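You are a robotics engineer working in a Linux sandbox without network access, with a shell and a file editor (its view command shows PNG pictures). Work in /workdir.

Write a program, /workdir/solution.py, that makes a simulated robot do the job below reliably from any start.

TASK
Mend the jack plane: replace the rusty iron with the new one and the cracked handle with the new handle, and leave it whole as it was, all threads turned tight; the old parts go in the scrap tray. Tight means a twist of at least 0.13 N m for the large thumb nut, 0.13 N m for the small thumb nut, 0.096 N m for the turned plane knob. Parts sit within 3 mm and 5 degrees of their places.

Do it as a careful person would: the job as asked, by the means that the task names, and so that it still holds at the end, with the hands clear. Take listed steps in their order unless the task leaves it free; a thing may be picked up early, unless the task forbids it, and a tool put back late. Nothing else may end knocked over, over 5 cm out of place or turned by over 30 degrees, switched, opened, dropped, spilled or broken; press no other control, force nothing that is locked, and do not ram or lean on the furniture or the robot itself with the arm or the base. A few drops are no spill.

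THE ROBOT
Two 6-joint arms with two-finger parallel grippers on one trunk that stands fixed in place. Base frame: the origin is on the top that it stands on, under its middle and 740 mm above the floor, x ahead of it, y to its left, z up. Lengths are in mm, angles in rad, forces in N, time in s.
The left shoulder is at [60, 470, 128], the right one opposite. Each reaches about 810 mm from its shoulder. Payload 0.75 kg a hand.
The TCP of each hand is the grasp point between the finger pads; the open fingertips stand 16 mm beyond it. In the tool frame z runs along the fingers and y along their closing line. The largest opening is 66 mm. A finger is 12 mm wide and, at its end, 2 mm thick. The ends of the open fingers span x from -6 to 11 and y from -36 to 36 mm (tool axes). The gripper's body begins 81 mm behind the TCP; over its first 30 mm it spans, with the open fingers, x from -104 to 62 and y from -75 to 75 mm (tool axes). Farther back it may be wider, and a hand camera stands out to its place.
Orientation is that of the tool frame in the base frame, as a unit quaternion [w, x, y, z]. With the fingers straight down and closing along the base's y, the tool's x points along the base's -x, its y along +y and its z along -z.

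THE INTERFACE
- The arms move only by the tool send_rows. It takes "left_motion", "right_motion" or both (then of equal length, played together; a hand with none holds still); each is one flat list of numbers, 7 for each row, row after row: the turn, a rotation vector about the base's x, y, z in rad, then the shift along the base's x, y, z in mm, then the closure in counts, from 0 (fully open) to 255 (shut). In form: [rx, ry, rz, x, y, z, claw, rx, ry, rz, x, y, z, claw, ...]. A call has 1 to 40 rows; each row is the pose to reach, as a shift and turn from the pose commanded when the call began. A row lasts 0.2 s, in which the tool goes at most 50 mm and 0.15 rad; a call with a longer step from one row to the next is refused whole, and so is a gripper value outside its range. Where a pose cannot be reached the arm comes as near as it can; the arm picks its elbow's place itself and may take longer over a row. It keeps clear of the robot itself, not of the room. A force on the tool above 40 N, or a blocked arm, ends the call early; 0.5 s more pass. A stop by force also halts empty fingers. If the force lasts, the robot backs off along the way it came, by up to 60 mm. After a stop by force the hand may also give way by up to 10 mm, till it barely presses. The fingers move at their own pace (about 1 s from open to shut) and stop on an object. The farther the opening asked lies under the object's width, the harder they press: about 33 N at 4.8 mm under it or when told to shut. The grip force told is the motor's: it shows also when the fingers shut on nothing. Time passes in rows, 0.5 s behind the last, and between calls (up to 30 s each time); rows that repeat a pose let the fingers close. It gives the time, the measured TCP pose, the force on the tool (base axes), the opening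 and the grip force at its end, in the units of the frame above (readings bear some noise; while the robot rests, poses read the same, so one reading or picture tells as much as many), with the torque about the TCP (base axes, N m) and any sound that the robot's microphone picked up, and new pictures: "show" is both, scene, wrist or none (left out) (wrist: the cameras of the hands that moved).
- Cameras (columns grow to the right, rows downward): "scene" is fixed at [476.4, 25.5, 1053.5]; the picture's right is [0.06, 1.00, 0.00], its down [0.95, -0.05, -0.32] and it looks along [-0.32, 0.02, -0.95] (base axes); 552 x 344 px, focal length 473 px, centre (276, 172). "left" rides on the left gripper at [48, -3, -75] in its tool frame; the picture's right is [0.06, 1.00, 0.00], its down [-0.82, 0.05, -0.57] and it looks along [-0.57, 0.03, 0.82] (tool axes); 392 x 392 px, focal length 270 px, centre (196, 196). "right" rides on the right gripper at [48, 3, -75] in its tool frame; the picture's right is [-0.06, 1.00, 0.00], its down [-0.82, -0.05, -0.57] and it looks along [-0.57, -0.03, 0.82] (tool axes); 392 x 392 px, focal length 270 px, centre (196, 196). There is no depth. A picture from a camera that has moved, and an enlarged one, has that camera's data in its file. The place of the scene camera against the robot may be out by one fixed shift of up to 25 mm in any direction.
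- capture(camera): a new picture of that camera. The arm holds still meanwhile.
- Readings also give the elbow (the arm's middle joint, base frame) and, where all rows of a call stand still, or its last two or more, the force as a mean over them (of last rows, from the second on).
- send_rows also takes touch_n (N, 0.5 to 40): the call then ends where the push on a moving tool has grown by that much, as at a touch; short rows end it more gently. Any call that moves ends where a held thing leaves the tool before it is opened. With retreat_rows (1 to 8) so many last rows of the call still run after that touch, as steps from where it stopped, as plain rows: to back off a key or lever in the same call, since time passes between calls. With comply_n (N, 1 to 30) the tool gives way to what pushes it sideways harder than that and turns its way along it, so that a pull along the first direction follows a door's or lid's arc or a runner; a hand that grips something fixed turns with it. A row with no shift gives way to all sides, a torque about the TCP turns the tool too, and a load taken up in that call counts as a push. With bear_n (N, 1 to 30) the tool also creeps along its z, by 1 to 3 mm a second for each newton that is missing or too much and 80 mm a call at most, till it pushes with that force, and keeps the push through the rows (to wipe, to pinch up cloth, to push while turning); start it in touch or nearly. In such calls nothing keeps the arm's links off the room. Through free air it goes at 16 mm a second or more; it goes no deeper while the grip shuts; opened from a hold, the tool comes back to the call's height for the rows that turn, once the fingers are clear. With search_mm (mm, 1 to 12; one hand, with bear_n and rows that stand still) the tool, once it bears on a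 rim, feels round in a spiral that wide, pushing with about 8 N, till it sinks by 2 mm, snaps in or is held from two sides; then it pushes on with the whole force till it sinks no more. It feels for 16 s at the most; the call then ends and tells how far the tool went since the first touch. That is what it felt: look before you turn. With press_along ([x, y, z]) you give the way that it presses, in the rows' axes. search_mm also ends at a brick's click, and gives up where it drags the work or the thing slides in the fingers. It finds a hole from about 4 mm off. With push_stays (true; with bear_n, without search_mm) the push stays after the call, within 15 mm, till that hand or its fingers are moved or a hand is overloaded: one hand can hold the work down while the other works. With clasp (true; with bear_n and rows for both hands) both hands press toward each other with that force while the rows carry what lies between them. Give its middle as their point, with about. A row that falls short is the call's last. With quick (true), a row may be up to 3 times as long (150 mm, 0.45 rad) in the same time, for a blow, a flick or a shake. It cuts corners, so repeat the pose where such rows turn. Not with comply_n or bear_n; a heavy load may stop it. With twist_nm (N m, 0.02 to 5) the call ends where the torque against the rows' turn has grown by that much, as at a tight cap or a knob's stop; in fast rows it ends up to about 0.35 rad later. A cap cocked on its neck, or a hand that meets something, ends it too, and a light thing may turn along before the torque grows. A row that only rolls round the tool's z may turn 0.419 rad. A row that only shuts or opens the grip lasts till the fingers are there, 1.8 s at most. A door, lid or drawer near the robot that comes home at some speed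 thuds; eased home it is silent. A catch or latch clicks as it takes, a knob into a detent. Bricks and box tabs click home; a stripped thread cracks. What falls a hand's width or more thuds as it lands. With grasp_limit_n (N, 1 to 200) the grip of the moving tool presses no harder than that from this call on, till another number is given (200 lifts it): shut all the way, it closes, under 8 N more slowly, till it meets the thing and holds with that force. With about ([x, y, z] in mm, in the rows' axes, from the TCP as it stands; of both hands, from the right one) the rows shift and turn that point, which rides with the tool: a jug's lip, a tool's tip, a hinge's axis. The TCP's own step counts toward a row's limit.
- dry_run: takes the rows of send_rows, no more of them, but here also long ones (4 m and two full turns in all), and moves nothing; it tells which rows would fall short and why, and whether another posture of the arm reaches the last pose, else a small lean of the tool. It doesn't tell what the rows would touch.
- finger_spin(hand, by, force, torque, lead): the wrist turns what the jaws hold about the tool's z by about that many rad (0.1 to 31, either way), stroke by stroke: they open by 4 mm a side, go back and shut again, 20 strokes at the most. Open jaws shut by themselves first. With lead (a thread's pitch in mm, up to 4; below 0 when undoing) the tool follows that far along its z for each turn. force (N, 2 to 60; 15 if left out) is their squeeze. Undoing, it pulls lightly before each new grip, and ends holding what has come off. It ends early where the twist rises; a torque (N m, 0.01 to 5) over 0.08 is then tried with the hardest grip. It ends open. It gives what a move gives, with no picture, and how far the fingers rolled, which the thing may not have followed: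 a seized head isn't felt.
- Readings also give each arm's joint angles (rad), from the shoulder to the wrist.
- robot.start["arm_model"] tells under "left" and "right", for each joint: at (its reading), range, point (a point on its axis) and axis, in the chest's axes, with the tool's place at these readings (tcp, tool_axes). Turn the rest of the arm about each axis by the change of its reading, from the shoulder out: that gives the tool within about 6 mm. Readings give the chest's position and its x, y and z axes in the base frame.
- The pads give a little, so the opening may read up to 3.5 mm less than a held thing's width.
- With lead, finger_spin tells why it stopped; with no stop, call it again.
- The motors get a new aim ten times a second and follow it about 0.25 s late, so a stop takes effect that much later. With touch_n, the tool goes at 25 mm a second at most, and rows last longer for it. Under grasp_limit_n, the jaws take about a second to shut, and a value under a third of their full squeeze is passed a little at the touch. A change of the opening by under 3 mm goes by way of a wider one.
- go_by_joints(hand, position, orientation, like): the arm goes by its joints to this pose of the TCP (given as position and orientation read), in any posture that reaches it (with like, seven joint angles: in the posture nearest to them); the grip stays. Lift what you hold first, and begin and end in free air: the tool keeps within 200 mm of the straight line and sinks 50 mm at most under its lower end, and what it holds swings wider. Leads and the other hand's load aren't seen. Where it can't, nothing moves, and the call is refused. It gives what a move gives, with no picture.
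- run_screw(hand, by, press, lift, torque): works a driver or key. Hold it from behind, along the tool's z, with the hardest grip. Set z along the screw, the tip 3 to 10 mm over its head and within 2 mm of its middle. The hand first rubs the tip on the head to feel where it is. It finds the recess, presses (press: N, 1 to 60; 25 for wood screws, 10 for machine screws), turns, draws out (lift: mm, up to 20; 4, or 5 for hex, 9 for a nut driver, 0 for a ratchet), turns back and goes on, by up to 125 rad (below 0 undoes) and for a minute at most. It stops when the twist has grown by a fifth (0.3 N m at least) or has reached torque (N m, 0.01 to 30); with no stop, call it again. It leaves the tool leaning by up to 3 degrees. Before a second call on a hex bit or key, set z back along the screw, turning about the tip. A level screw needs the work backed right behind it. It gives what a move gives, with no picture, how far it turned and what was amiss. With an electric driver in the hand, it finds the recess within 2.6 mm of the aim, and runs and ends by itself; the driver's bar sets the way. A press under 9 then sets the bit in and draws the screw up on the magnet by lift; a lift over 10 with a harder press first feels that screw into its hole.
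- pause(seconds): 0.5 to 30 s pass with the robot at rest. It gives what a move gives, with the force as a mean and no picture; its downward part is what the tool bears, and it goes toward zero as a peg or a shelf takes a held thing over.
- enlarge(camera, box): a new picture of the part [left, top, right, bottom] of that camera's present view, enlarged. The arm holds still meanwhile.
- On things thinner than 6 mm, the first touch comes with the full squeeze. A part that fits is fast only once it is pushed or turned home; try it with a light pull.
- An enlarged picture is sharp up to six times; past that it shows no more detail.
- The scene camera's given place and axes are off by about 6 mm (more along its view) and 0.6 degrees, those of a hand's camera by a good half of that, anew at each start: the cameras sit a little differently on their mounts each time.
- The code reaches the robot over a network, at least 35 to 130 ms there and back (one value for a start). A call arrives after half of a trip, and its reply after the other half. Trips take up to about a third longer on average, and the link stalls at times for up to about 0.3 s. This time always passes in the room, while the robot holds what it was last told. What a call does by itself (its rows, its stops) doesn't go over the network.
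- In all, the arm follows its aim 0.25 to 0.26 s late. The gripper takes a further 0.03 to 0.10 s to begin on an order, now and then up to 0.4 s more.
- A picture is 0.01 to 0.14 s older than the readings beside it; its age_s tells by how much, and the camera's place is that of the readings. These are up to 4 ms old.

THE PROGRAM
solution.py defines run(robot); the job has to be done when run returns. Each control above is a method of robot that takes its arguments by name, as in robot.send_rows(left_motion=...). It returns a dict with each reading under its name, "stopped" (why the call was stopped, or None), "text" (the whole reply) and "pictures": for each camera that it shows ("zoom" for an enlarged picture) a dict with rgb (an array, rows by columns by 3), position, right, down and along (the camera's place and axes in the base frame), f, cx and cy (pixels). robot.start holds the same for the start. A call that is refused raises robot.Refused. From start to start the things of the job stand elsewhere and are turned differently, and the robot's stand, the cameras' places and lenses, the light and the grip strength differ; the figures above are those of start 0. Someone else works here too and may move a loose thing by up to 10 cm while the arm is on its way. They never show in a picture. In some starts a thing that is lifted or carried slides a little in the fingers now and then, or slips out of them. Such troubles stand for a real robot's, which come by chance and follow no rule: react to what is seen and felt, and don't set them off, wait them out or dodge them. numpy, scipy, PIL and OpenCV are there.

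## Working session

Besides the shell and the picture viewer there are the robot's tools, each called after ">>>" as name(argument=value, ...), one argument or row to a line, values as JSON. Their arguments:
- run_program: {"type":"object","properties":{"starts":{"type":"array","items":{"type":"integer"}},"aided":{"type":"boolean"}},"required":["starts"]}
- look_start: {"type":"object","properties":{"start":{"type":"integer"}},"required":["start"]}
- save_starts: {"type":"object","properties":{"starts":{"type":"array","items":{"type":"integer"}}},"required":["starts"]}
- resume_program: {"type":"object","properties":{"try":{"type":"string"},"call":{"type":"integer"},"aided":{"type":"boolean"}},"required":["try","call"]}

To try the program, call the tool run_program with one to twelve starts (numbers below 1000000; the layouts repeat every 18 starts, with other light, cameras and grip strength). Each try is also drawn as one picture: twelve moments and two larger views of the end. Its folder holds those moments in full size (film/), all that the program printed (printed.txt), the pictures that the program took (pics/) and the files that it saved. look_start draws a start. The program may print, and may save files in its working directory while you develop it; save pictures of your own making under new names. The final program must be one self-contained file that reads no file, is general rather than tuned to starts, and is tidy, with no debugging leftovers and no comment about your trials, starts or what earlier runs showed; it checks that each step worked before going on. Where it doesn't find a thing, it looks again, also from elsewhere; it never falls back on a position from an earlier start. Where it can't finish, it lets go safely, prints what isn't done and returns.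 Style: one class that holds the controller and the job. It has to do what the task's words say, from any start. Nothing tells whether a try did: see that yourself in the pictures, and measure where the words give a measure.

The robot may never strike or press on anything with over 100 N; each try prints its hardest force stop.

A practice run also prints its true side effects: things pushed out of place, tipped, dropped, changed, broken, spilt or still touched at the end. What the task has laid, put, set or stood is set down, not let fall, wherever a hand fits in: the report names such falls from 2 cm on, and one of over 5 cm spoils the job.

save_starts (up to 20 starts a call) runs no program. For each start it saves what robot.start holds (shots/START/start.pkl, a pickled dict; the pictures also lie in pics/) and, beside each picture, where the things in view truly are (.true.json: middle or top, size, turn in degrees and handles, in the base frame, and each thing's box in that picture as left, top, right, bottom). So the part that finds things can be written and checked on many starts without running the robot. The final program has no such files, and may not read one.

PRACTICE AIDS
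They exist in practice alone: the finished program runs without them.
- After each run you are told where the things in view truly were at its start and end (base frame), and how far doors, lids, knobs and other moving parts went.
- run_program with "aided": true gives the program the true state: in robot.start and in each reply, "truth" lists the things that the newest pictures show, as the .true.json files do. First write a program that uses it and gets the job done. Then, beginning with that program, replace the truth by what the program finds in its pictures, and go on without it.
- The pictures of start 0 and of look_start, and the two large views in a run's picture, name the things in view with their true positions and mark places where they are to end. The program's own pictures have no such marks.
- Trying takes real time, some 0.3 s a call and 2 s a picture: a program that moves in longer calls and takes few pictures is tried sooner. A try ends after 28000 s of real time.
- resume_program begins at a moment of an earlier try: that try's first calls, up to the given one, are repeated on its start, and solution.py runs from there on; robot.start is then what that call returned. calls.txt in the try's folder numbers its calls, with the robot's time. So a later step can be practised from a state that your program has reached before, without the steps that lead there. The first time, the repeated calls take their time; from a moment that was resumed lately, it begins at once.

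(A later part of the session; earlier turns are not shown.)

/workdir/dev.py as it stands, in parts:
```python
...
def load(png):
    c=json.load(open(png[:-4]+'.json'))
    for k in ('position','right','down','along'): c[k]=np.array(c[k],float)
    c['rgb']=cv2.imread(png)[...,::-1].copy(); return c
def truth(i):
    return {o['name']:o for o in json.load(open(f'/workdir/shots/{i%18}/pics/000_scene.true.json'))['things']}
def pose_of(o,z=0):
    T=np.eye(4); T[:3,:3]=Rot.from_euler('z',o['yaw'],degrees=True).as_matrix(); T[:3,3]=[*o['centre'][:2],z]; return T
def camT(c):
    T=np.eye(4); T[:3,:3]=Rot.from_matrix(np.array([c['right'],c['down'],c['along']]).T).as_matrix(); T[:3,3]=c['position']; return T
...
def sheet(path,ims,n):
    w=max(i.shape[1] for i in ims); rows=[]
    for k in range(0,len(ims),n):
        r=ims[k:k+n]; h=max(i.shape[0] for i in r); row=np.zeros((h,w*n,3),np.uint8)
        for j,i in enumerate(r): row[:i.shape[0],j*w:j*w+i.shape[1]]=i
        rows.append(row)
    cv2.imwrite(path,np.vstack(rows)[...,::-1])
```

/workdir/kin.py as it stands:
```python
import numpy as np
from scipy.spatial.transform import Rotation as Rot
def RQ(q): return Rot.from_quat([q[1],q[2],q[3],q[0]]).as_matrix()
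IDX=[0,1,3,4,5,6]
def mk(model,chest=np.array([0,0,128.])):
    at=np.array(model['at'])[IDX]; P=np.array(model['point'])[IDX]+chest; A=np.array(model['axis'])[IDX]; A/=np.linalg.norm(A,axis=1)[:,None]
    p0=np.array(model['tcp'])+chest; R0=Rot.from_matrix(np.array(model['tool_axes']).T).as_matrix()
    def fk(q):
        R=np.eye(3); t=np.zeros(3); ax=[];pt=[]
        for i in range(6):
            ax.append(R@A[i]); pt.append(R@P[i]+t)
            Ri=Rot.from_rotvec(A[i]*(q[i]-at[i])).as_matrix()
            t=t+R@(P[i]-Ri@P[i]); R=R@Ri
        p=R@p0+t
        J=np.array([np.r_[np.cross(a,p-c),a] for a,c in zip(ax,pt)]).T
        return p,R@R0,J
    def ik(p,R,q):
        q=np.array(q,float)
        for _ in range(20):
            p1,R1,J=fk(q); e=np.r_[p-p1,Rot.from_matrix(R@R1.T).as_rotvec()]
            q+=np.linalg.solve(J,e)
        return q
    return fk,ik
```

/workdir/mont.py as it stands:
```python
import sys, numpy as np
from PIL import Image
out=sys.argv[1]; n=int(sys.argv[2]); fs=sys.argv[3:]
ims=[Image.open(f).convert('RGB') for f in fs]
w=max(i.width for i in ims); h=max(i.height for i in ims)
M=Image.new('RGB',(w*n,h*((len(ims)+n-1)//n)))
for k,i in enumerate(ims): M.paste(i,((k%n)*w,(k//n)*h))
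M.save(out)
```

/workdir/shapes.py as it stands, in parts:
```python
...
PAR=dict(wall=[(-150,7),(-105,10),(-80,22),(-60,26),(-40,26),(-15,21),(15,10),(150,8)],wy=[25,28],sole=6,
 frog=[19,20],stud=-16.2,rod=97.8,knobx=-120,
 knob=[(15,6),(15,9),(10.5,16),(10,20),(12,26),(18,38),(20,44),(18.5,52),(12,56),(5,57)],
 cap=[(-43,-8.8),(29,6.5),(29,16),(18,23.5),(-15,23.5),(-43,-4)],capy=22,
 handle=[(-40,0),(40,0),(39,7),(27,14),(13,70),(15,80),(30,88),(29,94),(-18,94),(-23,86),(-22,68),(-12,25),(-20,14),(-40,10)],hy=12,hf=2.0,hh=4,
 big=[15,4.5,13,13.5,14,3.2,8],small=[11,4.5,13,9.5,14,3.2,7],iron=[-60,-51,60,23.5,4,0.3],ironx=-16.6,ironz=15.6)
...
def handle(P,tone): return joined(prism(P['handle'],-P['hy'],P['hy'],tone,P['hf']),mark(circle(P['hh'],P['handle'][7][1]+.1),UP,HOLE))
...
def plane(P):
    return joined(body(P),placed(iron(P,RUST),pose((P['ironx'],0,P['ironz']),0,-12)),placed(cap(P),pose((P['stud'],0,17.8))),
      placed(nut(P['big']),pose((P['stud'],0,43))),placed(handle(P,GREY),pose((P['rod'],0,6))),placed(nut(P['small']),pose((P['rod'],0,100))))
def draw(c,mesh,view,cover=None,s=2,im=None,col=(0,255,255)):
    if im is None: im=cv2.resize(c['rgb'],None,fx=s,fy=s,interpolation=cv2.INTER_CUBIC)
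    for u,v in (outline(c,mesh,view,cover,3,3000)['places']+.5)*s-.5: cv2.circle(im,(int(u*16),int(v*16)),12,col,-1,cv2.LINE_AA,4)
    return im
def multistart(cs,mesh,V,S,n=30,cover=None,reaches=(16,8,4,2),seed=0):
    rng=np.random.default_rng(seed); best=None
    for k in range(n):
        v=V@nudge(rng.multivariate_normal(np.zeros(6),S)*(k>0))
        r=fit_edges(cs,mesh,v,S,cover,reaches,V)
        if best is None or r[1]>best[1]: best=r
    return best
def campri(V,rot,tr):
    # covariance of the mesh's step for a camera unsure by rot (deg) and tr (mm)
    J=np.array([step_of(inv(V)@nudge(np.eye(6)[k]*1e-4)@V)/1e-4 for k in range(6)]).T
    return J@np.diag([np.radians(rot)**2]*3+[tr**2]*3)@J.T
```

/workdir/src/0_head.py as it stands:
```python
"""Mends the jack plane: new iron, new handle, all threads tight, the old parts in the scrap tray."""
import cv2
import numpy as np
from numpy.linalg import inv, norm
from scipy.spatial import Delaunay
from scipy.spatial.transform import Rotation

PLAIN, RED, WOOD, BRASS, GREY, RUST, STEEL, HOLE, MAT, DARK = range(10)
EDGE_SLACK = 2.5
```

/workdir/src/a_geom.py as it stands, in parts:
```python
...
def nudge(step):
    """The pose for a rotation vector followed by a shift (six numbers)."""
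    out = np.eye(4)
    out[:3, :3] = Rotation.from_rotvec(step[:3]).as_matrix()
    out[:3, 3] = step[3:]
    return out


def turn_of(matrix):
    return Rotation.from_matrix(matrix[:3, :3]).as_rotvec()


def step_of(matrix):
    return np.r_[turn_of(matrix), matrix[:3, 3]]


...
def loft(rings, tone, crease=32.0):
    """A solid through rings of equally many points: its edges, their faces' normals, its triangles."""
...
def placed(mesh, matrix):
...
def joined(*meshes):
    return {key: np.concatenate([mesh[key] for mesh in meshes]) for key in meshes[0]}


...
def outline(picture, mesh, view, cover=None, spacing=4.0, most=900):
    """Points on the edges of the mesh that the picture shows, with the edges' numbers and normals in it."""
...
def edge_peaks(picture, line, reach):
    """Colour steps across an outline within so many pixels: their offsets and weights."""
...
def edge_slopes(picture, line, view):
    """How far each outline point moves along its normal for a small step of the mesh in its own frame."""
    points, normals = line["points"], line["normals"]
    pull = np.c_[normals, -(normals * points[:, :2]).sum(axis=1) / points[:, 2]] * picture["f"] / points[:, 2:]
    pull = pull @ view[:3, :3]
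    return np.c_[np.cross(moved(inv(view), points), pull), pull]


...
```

View /workdir/pics/m.png

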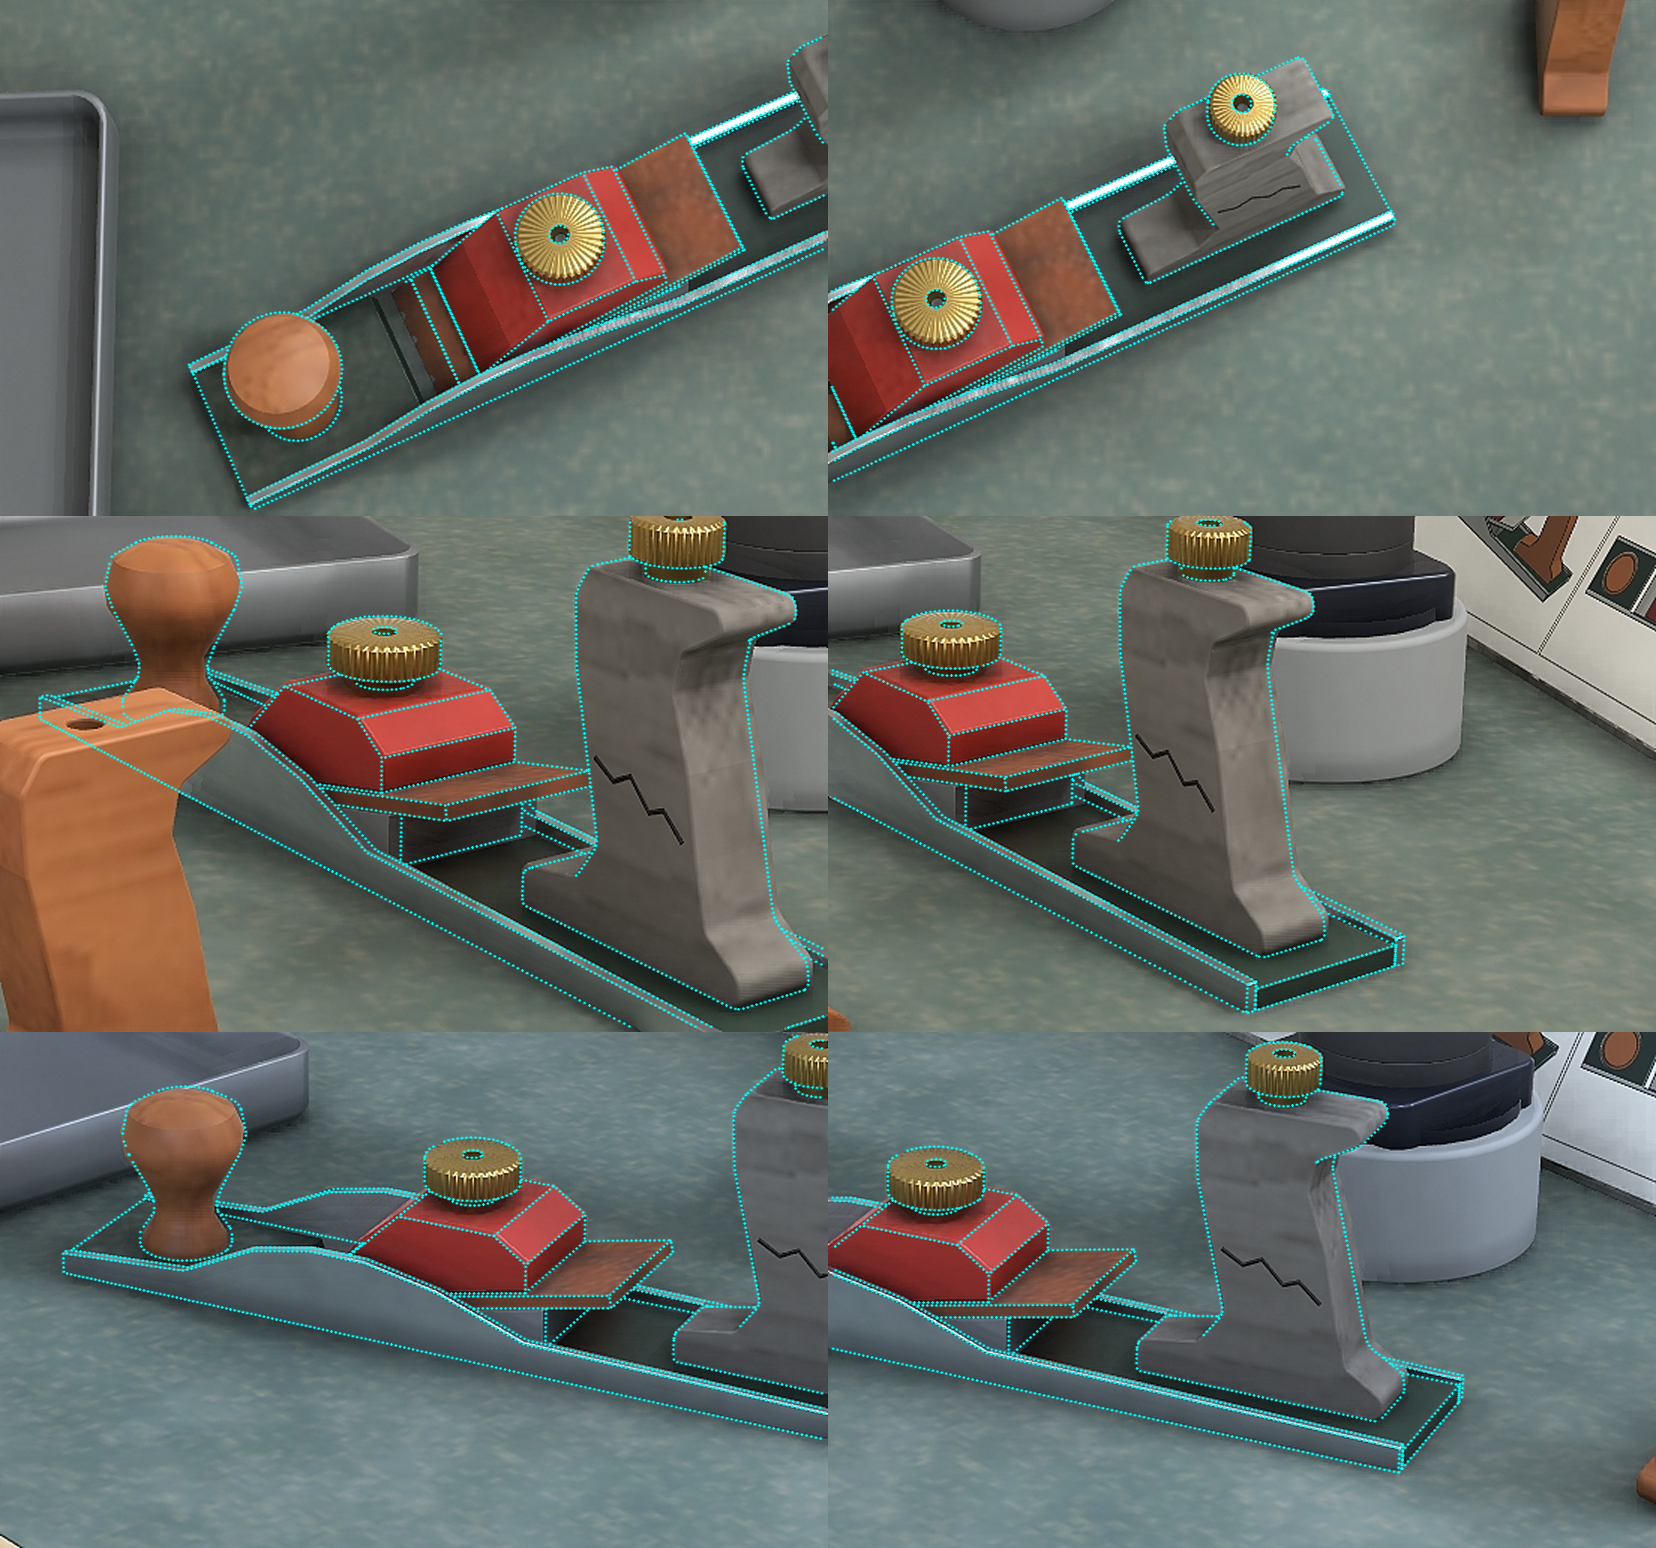

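```bash
cd /workdir
cat kin.py > solution.py; cat >> solution.py <<'E'
import pickle
def T(yaw,pitch=0,roll=0):
    return Rot.from_euler('ZYX',[yaw,pitch,roll],degrees=True).as_matrix()@np.diag([-1.,1,-1])
def run(robot):
    tr={t['name']:t for t in robot.start['truth']}; LOG=[]
    Y=tr['jack plane']['yaw']
    def go(h,p,R):
        q=Rot.from_matrix(R).as_quat()
        try: return robot.go_by_joints(hand=h,position=[float(x) for x in p],orientation=[q[3],q[0],q[1],q[2]])
        except robot.Refused as e: print('refused',p,e)
    def snap(h,r):
        c=robot.capture(camera=h); LOG.append((h,r,c))
    def P(x,y,z):
        a=np.radians(Y); c=tr['jack plane']['centre']
        return [c[0]+x*np.cos(a)-y*np.sin(a),c[1]+x*np.sin(a)+y*np.cos(a),z]
    go('right',[300,-470,300],T(0)); go('left',[300,470,300],T(0))
    for h,sg in (('left',1),('right',-1)):
        y0=Y-180 if sg>0 else Y
        for c in (0,128,200,255,0):
            r=robot.send_rows(**{h+'_motion':[0,0,0,0,0,0,c]}); print(r[h+'_gripper_width'],r[h+'_grasp_force']); snap(h,r)
            if c==255: LOG.append((h,r,robot.enlarge(camera=h,box=[146,90,246,190])))
        V=[(130,0,250,0,0,0),(130,0,170,0,0,0),(90,0,170,0,0,0),(90,-40,170,0,0,0),(40,0,170,0,0,0),(0,0,120,0,0,0),(-16,0,90,0,0,0),(-16,0,140,30,0,0),(-16,-20,140,60,0,0),(-16,0,140,-30,0,0),(40,-60,150,-60,0,0),(40,-80,170,-90,0,0),(60,0,170,0,20,0),(60,0,170,0,-20,0),(60,-40,170,0,0,20),(60,0,170,0,0,-20),(130,0,170,0,0,0)]
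        for x,y,z,a,b,c in V:
            p=P(x if sg>0 else -x-30,y,z)
            r=go(h,p,T(y0+sg*a,b,sg*c))
            if r: snap(h,r)
        go(h,[300,sg*470,300],T(0))
    pickle.dump((robot.start['arm_model'],LOG),open('log.pkl','wb'))
E
```

```text
(no output)
```

>>> run_program(
  starts=[2,10],
  aided=true,
)

```text
start 2: the program ran to its end; ended at 69 s after 94 calls; force stops 0; side effects: none; picture: runs/009_start2/film.png
truly, at the start (base frame, mm): jack plane middle [161.0, 28.0, 54.0], turned 111.0 degrees; new iron middle [262.0, 318.0, 14.0], turned 107.0 degrees; lever cap middle [170.0, 7.0, 26.0], turned 111.0 degrees; new handle middle [33.0, 146.0, 47.0], turned -96.0 degrees; turned plane knob middle [205.0, -84.0, 32.0], turned 111.0 degrees; large thumb nut middle [167.0, 13.0, 50.0], turned 111.0 degrees; small thumb nut middle [125.0, 119.0, 107.0], turned 111.0 degrees; rusty iron middle [167.0, 13.0, 16.0], turned 111.0 degrees; cracked handle middle [125.0, 119.0, 53.0], turned 111.0 degrees; scrap top [160.0, -230.0, 4.0], turned 90.0 degrees; iron rest middle [233.0, 309.0, 6.0], turned 107.0 degrees; scrap tray middle [160.0, -230.0, 14.0], turned 90.0 degrees
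truly, at the end (base frame, mm): jack plane middle [161.0, 28.0, 54.0], turned 111.0 degrees; new iron middle [262.0, 318.0, 14.0], turned 107.0 degrees; lever cap middle [170.0, 7.0, 26.0], turned 111.0 degrees; new handle middle [33.0, 146.0, 47.0], turned -96.0 degrees; turned plane knob middle [205.0, -84.0, 32.0], turned 111.0 degrees; large thumb nut middle [167.0, 13.0, 50.0], turned 111.0 degrees; small thumb nut middle [125.0, 119.0, 107.0], turned 111.0 degrees; rusty iron middle [167.0, 13.0, 16.0], turned 111.0 degrees; cracked handle middle [125.0, 119.0, 53.0], turned 111.0 degrees; scrap top [160.0, -230.0, 4.0], turned 90.0 degrees; iron rest middle [233.0, 309.0, 6.0], turned 107.0 degrees; scrap tray middle [160.0, -230.0, 14.0], turned 90.0 degrees
66.1 0.1
33.0 0.1
13.9 0.0
0.1 23.8
66.4 0.1
65.8 0.0
33.1 0.1
14.3 0.0
0.1 22.9
65.7 0.0

start 10: the program ran to its end; ended at 67 s after 94 calls; force stops 0; side effects: none; picture: runs/009_start10/film.png
truly, at the start (base frame, mm): jack plane middle [169.0, 76.0, 54.0], turned 87.0 degrees; new iron middle [267.0, 362.0, 14.0], turned 101.0 degrees; lever cap middle [168.0, 53.0, 26.0], turned 87.0 degrees; new handle middle [48.0, 234.0, 47.0], turned 34.0 degrees; turned plane knob middle [164.0, -44.0, 32.0], turned 87.0 degrees; large thumb nut middle [168.0, 60.0, 50.0], turned 87.0 degrees; small thumb nut middle [174.0, 174.0, 107.0], turned 87.0 degrees; rusty iron middle [168.0, 59.0, 16.0], turned 87.0 degrees; cracked handle middle [174.0, 174.0, 53.0], turned 87.0 degrees; scrap top [160.0, -230.0, 4.0], turned 90.0 degrees; iron rest middle [237.0, 356.0, 6.0], turned 101.0 degrees; scrap tray middle [160.0, -230.0, 14.0], turned 90.0 degrees
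truly, at the end (base frame, mm): jack plane middle [169.0, 76.0, 54.0], turned 87.0 degrees; new iron middle [267.0, 362.0, 14.0], turned 101.0 degrees; lever cap middle [168.0, 53.0, 26.0], turned 87.0 degrees; new handle middle [48.0, 234.0, 47.0], turned 34.0 degrees; turned plane knob middle [164.0, -44.0, 32.0], turned 87.0 degrees; large thumb nut middle [168.0, 60.0, 50.0], turned 87.0 degrees; small thumb nut middle [174.0, 174.0, 107.0], turned 87.0 degrees; rusty iron middle [168.0, 59.0, 16.0], turned 87.0 degrees; cracked handle middle [174.0, 174.0, 53.0], turned 87.0 degrees; scrap top [160.0, -230.0, 4.0], turned 90.0 degrees; iron rest middle [237.0, 356.0, 6.0], turned 101.0 degrees; scrap tray middle [160.0, -230.0, 14.0], turned 90.0 degrees
66.1 0.1
32.8 0.1
13.6 0.1
0.0 26.2
65.8 0.1
65.7 0.1
33.0 0.0
13.9 0.0
0.0 25.7
65.9 0.1
```

```bash
cd /workdir; cat runs/007_start2/printed.txt; ls -la --time-style=full-iso runs/007*/log.pkl; python3 mont.py pics/m.png 4 $(ls runs/007_start2/pics/0*.png | sed -n '5,8p;10,11p;16p;18p')
```

```text
cat: runs/007_start2/printed.txt: No such file or directory
ls: cannot access 'runs/007*/log.pkl': No such file or directory
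ls: cannot access 'runs/007_start2/pics/0*.png': No such file or directory
Traceback (most recent call last):
  File "/workdir/mont.py", line 5, in <module>
    w=max(i.width for i in ims); h=max(i.height for i in ims)
ValueError: max() iterable argument is empty
```

View /workdir/pics/m.png

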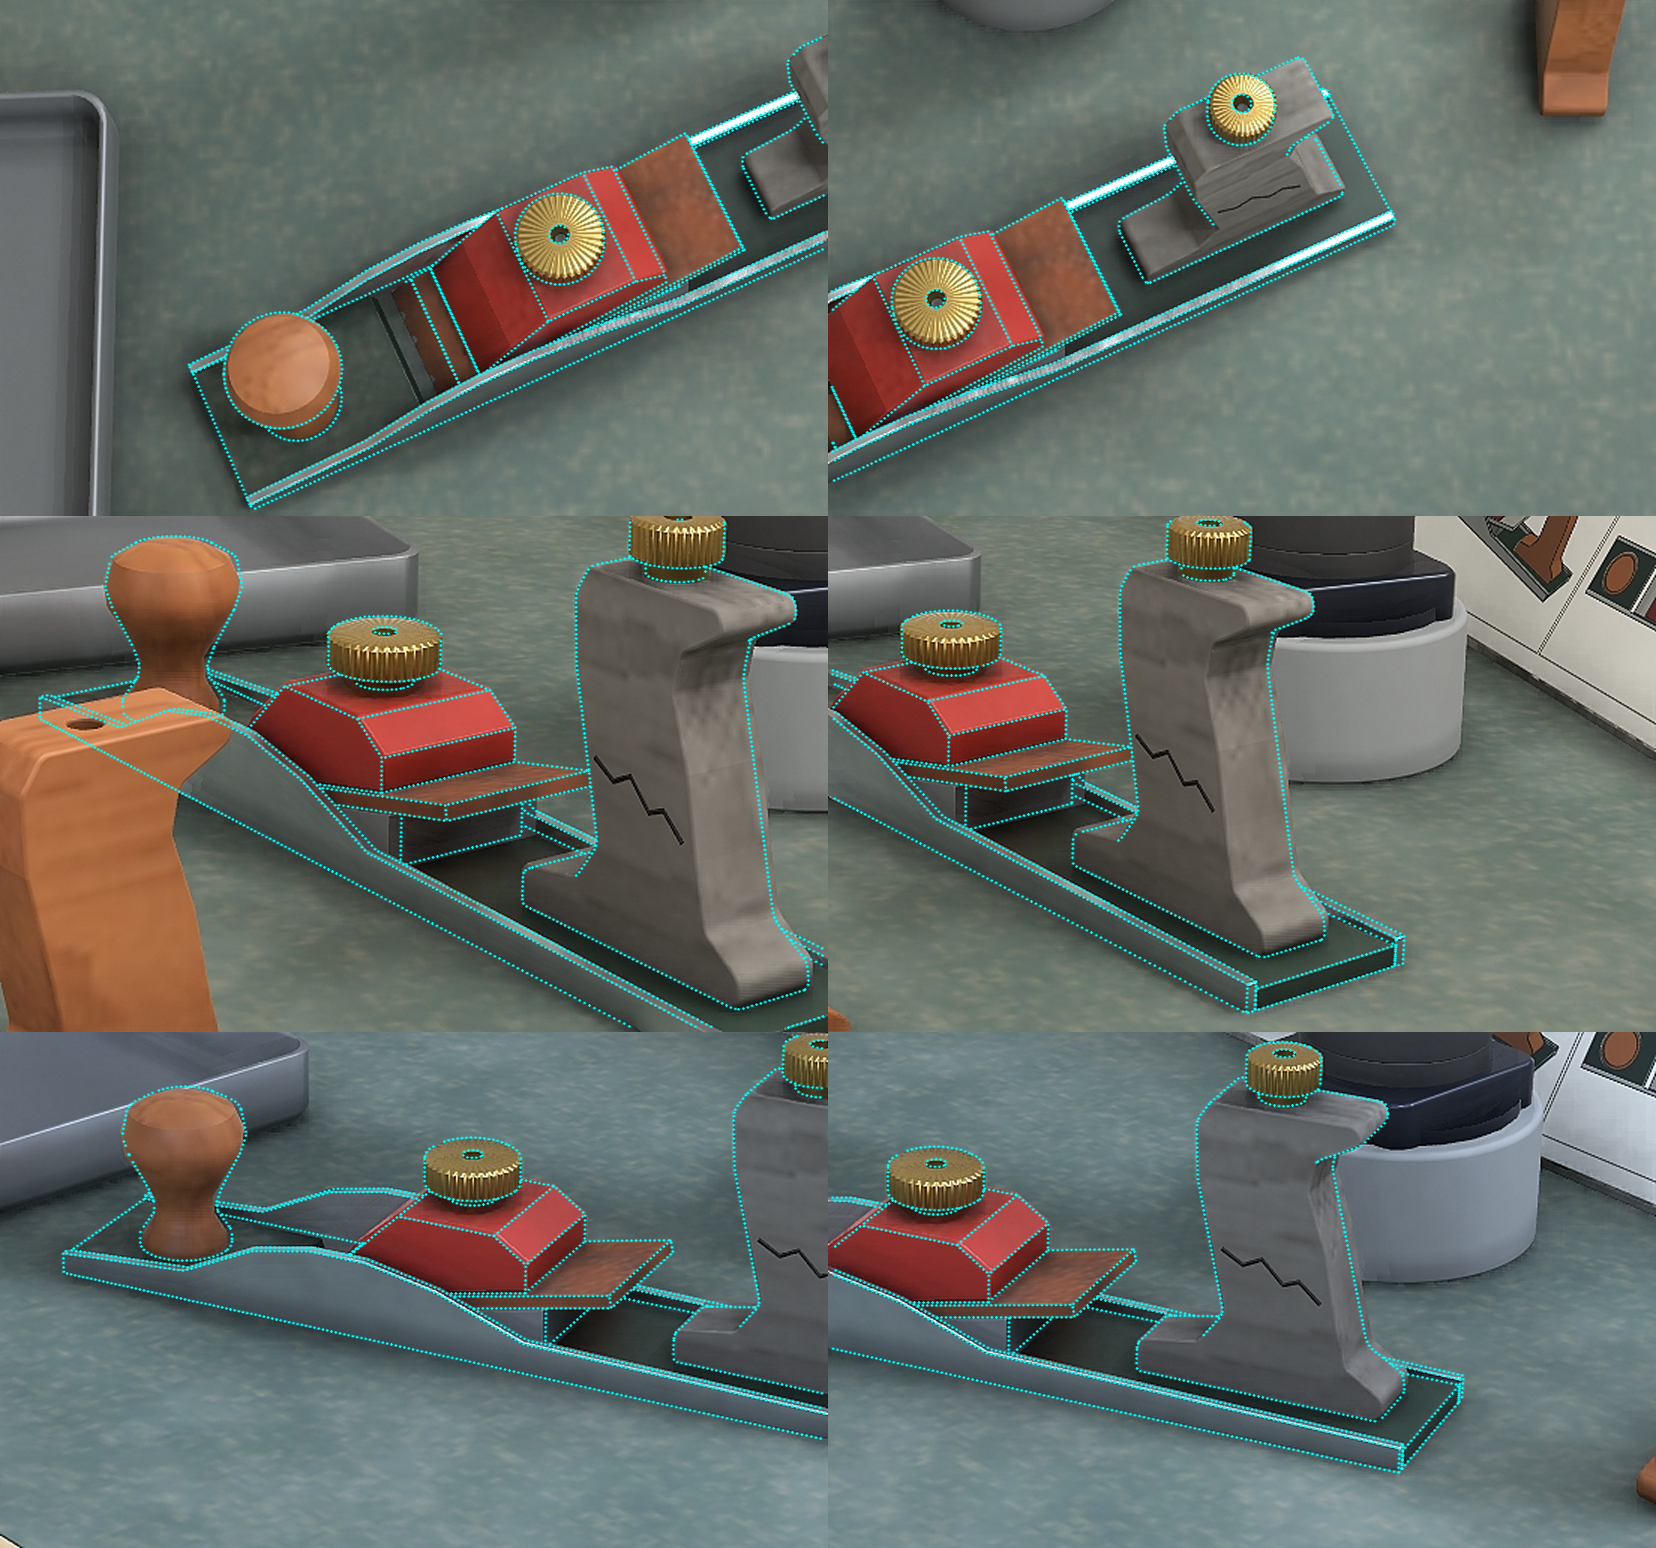

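```bash
cd /workdir; ls -la --time-style=full-iso runs/009*/log.pkl; rm pics/m.png; python3 mont.py pics/m.png 4 $(ls runs/009_start2/pics/0*.png | sed -n '5,8p;10,11p;16p;18p')
```

```text
-rw-r--r-- 1 agent agent 21469599 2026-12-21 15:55:18.648788728 +0000 runs/009_start10/log.pkl
-rw-r--r-- 1 agent agent 21472313 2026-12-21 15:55:18.484788728 +0000 runs/009_start2/log.pkl
```

View /workdir/pics/m.png

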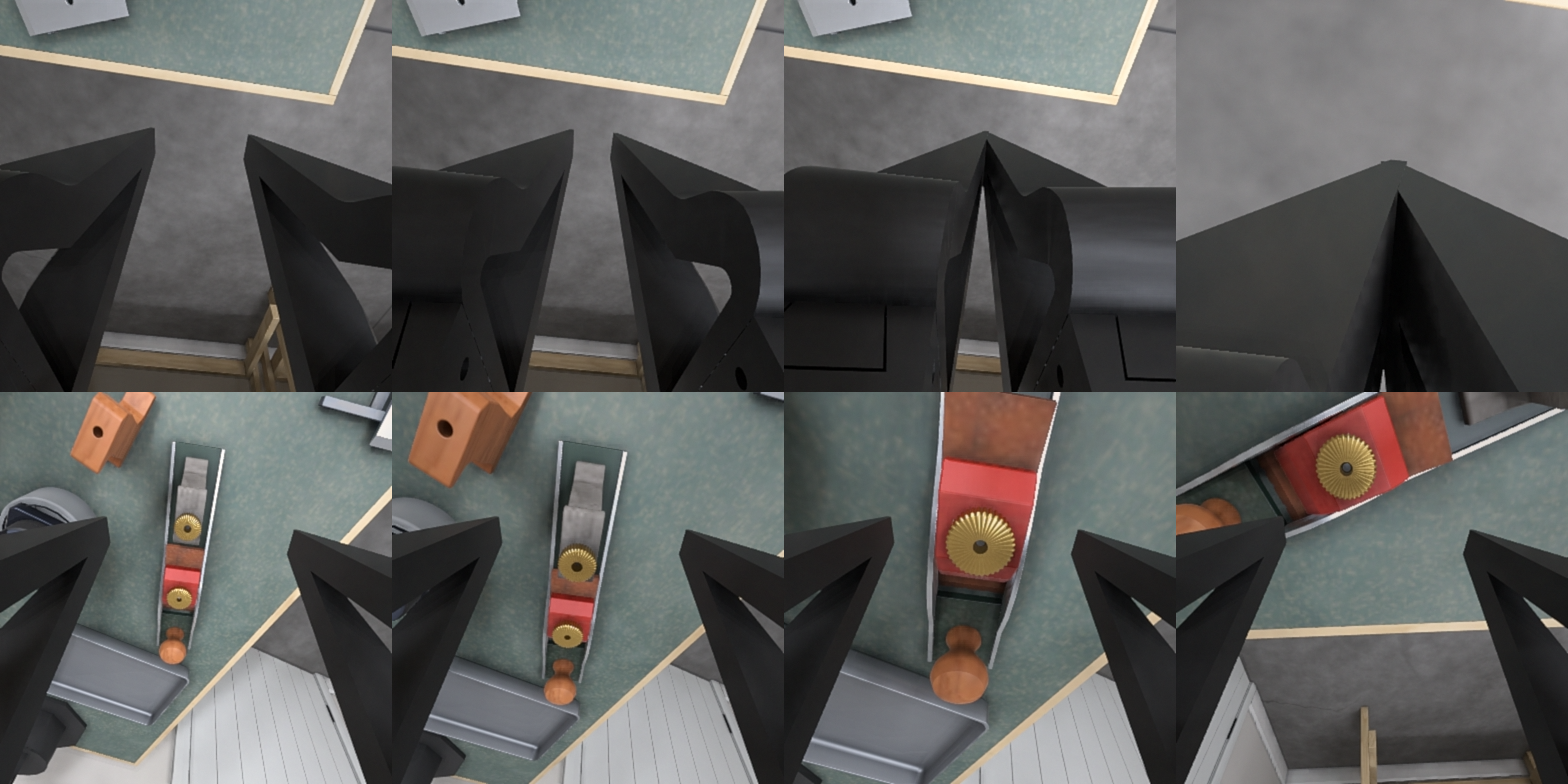

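```bash
cd /workdir
cat >> shapes.py <<'E'
PAR['finger']=[[16,10,1,0,1.8],[0,14,-6,0,10],[-30,22,-19,1,27]]
def finger(P,w):
    out=[]
    for s in (1,-1):
        out.append(loft([[(a,s*(w/2+c),z),(b,s*(w/2+c),z),(b,s*(w/2+d),z),(a,s*(w/2+d),z)] for z,a,b,c,d in P['finger']],DARK,60))
    return joined(*out)
def flat(P,keys): return np.concatenate([np.ravel(P[k]) for k in keys]).astype(float)
def unflat(P,keys,x):
    P=dict(P); i=0
    for k in keys:
        sh=np.shape(P[k]); n=int(np.prod(sh)); P[k]=x[i:i+n].reshape(sh).tolist(); i+=n
    return P
def shapefit(P,keys,groups,reaches=(3,2,1.5,1),sig=1.5,fixed=None):
    # groups: dict(pics=[(picture,meshfn,coverfn)],V,V0,S)
    x0=flat(P,keys); x=x0.copy(); n=len(x); sg=np.full(n,float(sig))
    if fixed is not None: sg[flat(fixed,keys)>0]=0.01
    for reach in reaches:
        cache={}; sets=[]
        for g in groups:
            ss=[]
            for c,fn,cover in g['pics']:
                if fn not in cache:
                    m=fn(unflat(P,keys,x)); ds=[fn(unflat(P,keys,x+np.eye(n)[k]*.01)) for k in range(n)]
                    cache[fn]=(m,np.array([(d['a']-m['a'])/.01 for d in ds]),np.array([(d['b']-m['b'])/.01 for d in ds]))
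                m,da,db=cache[fn]; l=outline(c,m,g['V'],cover)
                if g.get('keep'): k=g['keep'](l,m); l={a:b[k] for a,b in l.items()}
                if len(l['points'])<6: continue
                J=edge_slopes(c,l,g['V']); dp=da[:,l['edges']]*(1-l['share'])[None,:,None]+db[:,l['edges']]*l['share'][None,:,None]
                z=c['f']/g['pics'][0][0]['f']; z=min(z,2)
                ss.append((J,np.einsum('kni,ni->nk',dp,J[:,3:]),*edge_peaks(c,l,reach*z),z))
            sets.append(ss)
        N=n+6*len(groups); st=np.zeros(N)
        for width in np.geomspace(reach/2,reach/4,5):
            H=np.zeros((N,N)); b=np.zeros(N); H[:n,:n]=np.diag(1/sg**2); b[:n]=-(x+st[:n]-x0)/sg**2; fo=[]
            for gi,(g,ss) in enumerate(zip(groups,sets)):
                ix=np.r_[np.arange(n),n+6*gi+np.arange(6)]; pi=ix[n:]; pr=inv(g['S']); H[np.ix_(pi,pi)]+=pr; b[pi]-=pr@(step_of(inv(g['V0'])@g['V'])+st[pi])
                for J,Js,of,w,z in ss:
                    A=np.c_[Js,J]; s=max(width*z,.7); mi=of-(A@st[ix])[:,None]; li=w*np.exp(-.5*(mi/s)**2); to=li.sum(1); sc=to/(to+.15)/(2*s)**2
                    H[np.ix_(ix,ix)]+=A.T@(A*sc[:,None]); b[ix]+=A.T@(sc*(li*mi).sum(1)/(to+1e-9)); fo.append(to>.15)
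            st+=np.linalg.solve(H,b)
        x=x+st[:n]
        for gi,g in enumerate(groups): g['V']=g['V']@nudge(st[n+6*gi:n+6*gi+6])
        print('reach',reach,'found',np.concatenate(fo).mean().round(3))
    sd=np.sqrt(np.diag(inv(H))[:n])
    return unflat(P,keys,x.round(2)),unflat(P,keys,sd.round(2))
from kin import RQ,mk,IDX
def toolT(r,h):
    T=np.eye(4); T[:3,:3]=RQ(r[h+'_orientation']); T[:3,3]=r[h+'_position']; return T
E
cat > /tmp/a.py <<'E'
import sys; sys.path.insert(0,'/workdir')
from shapes import *
import functools
mount={}
for h in ('left','right'):
    Ms=[]
    for i in range(78):
        s=pickle.load(open(f'shots/{i}/start.pkl','rb')); Ms.append(np.r_[step_of(inv(toolT(s,h))@camT(s['pictures'][h])),s['pictures'][h]['f']])
    print(h,np.mean(Ms,0).round(5).tolist(),np.std(Ms,0).round(4).tolist()); mount[h]=nudge(np.mean(Ms,0)[:6])
pickle.dump(mount,open('mount.pkl','wb'))
fn={w:functools.partial(finger,w=w) for w in (66,33,14,0)}
keep=lambda l,m:l['rim']&(l['places'][:,1]<260)&(abs(l['places'][:,0]-196)<180)&(np.maximum(m['a'][l['edges'],2],m['b'][l['edges'],2])>-29)
G=[]
for i in (2,10):
    M,L=pickle.load(open(f'runs/009_start{i}/log.pkl','rb'))
    for h in mount:
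        l=[x for x in L if x[0]==h][:6]
        pics=[(l[k][2]['pictures'][h],fn[w],None) for k,w in ((0,66),(1,33),(2,14))]
        V=inv(mount[h]); G.append(dict(pics=pics,V=V,V0=V,S=campri(V,.3,2),keep=keep))
for i in range(0,78,2):
    s=pickle.load(open(f'shots/{i}/start.pkl','rb'))
    for h in mount:
        V=inv(mount[h]); G.append(dict(pics=[(s['pictures'][h],fn[66],None)],V=V,V0=V,S=campri(V,.3,2),keep=keep))
fx={'finger':[[0,0,0,1,0],[1,0,0,0,0],[1,0,0,0,0]]}
P,sd=shapefit(PAR,['finger'],G[:4],(24,16,12,8,6,4,3,2),5,fx); print(P['finger'],sd['finger'])
P,sd=shapefit(P,['finger'],G,(24,16,12,8,6,4,3,2,2),5,fx); print(P['finger'],sd['finger'])
D=np.array([step_of(inv(g['V0'])@g['V']) for g in G]); D=np.array([step_of(g['V0']@inv(g['V'])) for g in G]); print(np.degrees(D[:,:3].std(0)),D[:,3:].mean(0),D[:,3:].std(0))
pickle.dump((P,[g['V'] for g in G[:4]]),open('fing.pkl','wb'))
sheet('pics/m.png',[draw(c,f(P),g['V'],s=2)[200:560] for g in G[:1] for c,f,_ in g['pics']]+[draw(g['pics'][0][0],fn[66](P),g['V'],s=2)[200:560] for g in G[8:9]],2)
E
python3 /tmp/a.py | grep -v reach
```

```text
left [-0.48993, -0.46126, 1.4594, 47.93575, -3.05188, -75.10924, 270.1] [0.0015, 0.0013, 0.0011, 0.8434, 0.8588, 0.1914, 0.0]
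right [-0.46885, -0.49792, 1.5743, 47.94882, 2.81816, -74.3233, 270.1] [0.0015, 0.0015, 0.0012, 0.3805, 0.3604, 0.3422, 0.0]
[[16.67, 10.73, 0.78, -0.0, 1.59], [-0.0, 14.05, -5.11, 1.62, 9.03], [-30.0, 19.94, -16.19, 4.71, 22.58]] [[0.99, 0.93, 0.94, 0.01, 0.37], [0.01, 0.95, 1.01, 0.14, 0.69], [0.01, 0.98, 1.09, 0.22, 1.05]]
[[15.21, 9.37, -0.52, 0.0, 1.79], [-0.0, 12.36, -5.85, 1.44, 8.62], [-30.0, 18.35, -16.76, 4.43, 21.76]] [[0.23, 0.23, 0.23, 0.01, 0.16], [0.01, 0.26, 0.29, 0.09, 0.46], [0.01, 0.32, 0.38, 0.15, 0.72]]
[0.08 0.13 0.18] [-0.18 -0.01 -0.  ] [1.75 1.85 3.69]
```

View /workdir/pics/m.png

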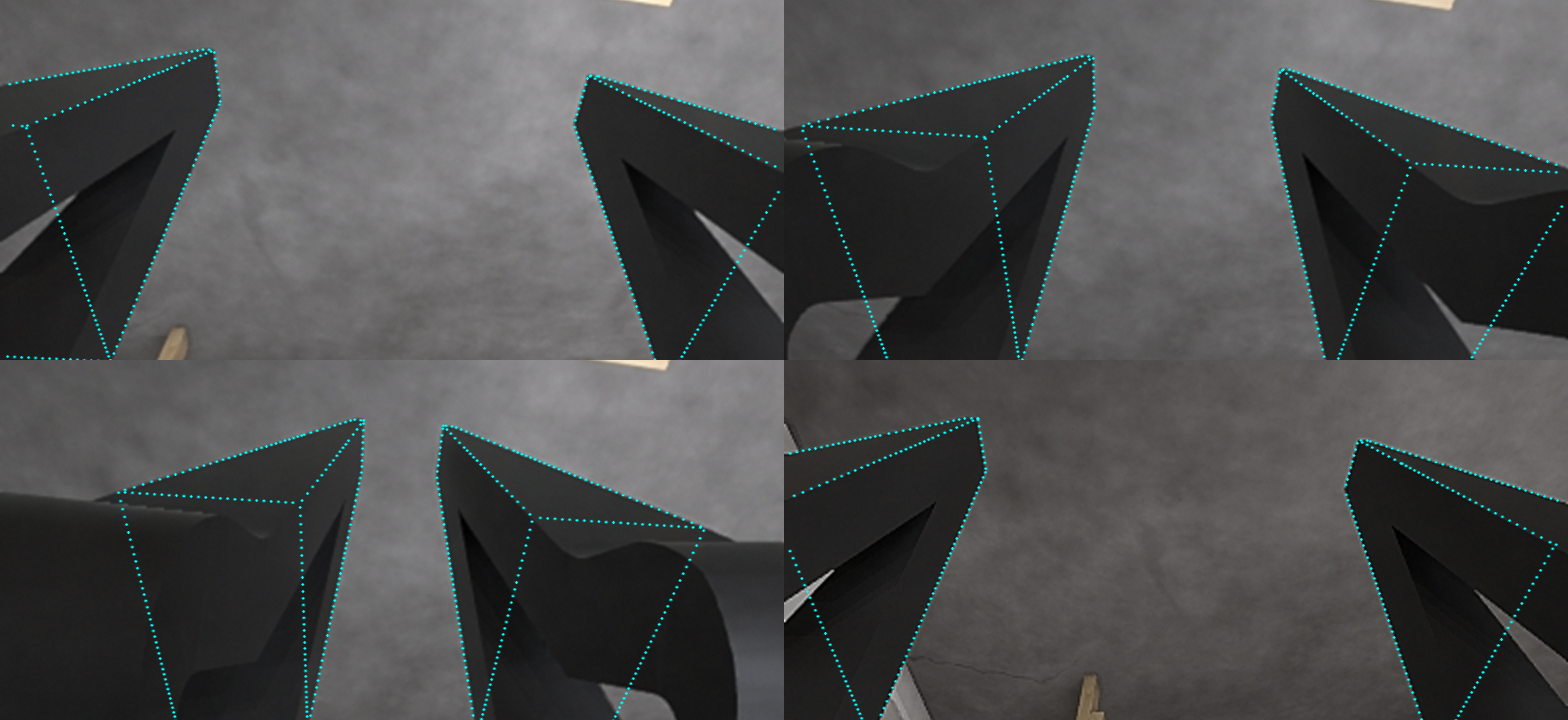

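```bash
cd /workdir
cat >> shapes.py <<'E'
PAR['finger']=[[15.21,9.37,-0.52,0,1.79],[0,12.36,-5.85,1.44,8.62],[-30,18.35,-16.76,4.43,21.76],[-50,22,-24,6.4,31]]
E
cat > /tmp/a.py <<'E'
import sys; sys.path.insert(0,'/workdir')
from shapes import *
from multiprocessing import Pool
m=plane(PAR); _,FV=pickle.load(open('fing.pkl','rb'))
def job(a):
    k,i,h=a; M,L=pickle.load(open(f'runs/009_start{i}/log.pkl','rb'))
    l=[x for x in L if x[0]==h][6:]; Tp=pose_of(truth(i)['jack plane']); out=[]; E=np.eye(4)
    cover=placed(finger(PAR,66),FV[k])
    for j,(_,r,c) in enumerate(l):
        p=c['pictures'][h]; V=inv(camT(p)@E)@Tp
        v,sh,cov=multistart([p],m,V,campri(V,2.5,6),40 if j==0 else 10,cover,(24,12,6,3,1.5))
        if sh>.7: E=inv(camT(p))@Tp@inv(v)
        p.pop('soft',None); out.append((c,v,sh,cov))
    return out
A=[(0,2,'left'),(1,2,'right'),(2,10,'left'),(3,10,'right')]
R=Pool(2).map(job,A); pickle.dump((A,R),open('hv.pkl','wb'))
for (k,i,h),out in zip(A,R):
    Tp=pose_of(truth(i)['jack plane']); print(i,h)
    for c,v,sh,cov in out:
        p=c['pictures'][h]; mt=step_of(inv(toolT(c,h))@camT(p)); nom=pickle.load(open('mount.pkl','rb'))[h]
        tool=Tp@inv(v)@FV[k]; rd=camT(p)@inv(nom)
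        if k in(0,3): print(round(sh,2),np.round(c[h+'_joint angles'],1)[IDX],'dp',(tool[:3,3]-rd[:3,3]).round(1),'dw base',np.degrees(turn_of(tool@inv(rd))).round(1),'tool',np.degrees(turn_of(inv(rd)@tool)).round(1),mt[3:].round(1))
E
time python3 /tmp/a.py
```

```text
2 leftTraceback (most recent call last):
  File "/tmp/a.py", line 20, in <module>
    p=c['pictures'][h]; mt=step_of(inv(toolT(c,h))@camT(p)); nom=pickle.load(open('mount.pkl','rb'))[h]
                                       ~~~~~^^^^^
  File "/workdir/shapes.py", line 88, in toolT
    T=np.eye(4); T[:3,:3]=RQ(r[h+'_orientation']); T[:3,3]=r[h+'_position']; return T
                             ~^^^^^^^^^^^^^^^^^^
KeyError: 'left_orientation'

real	1m38.184s
user	3m1.278s
sys	0m12.022s
```

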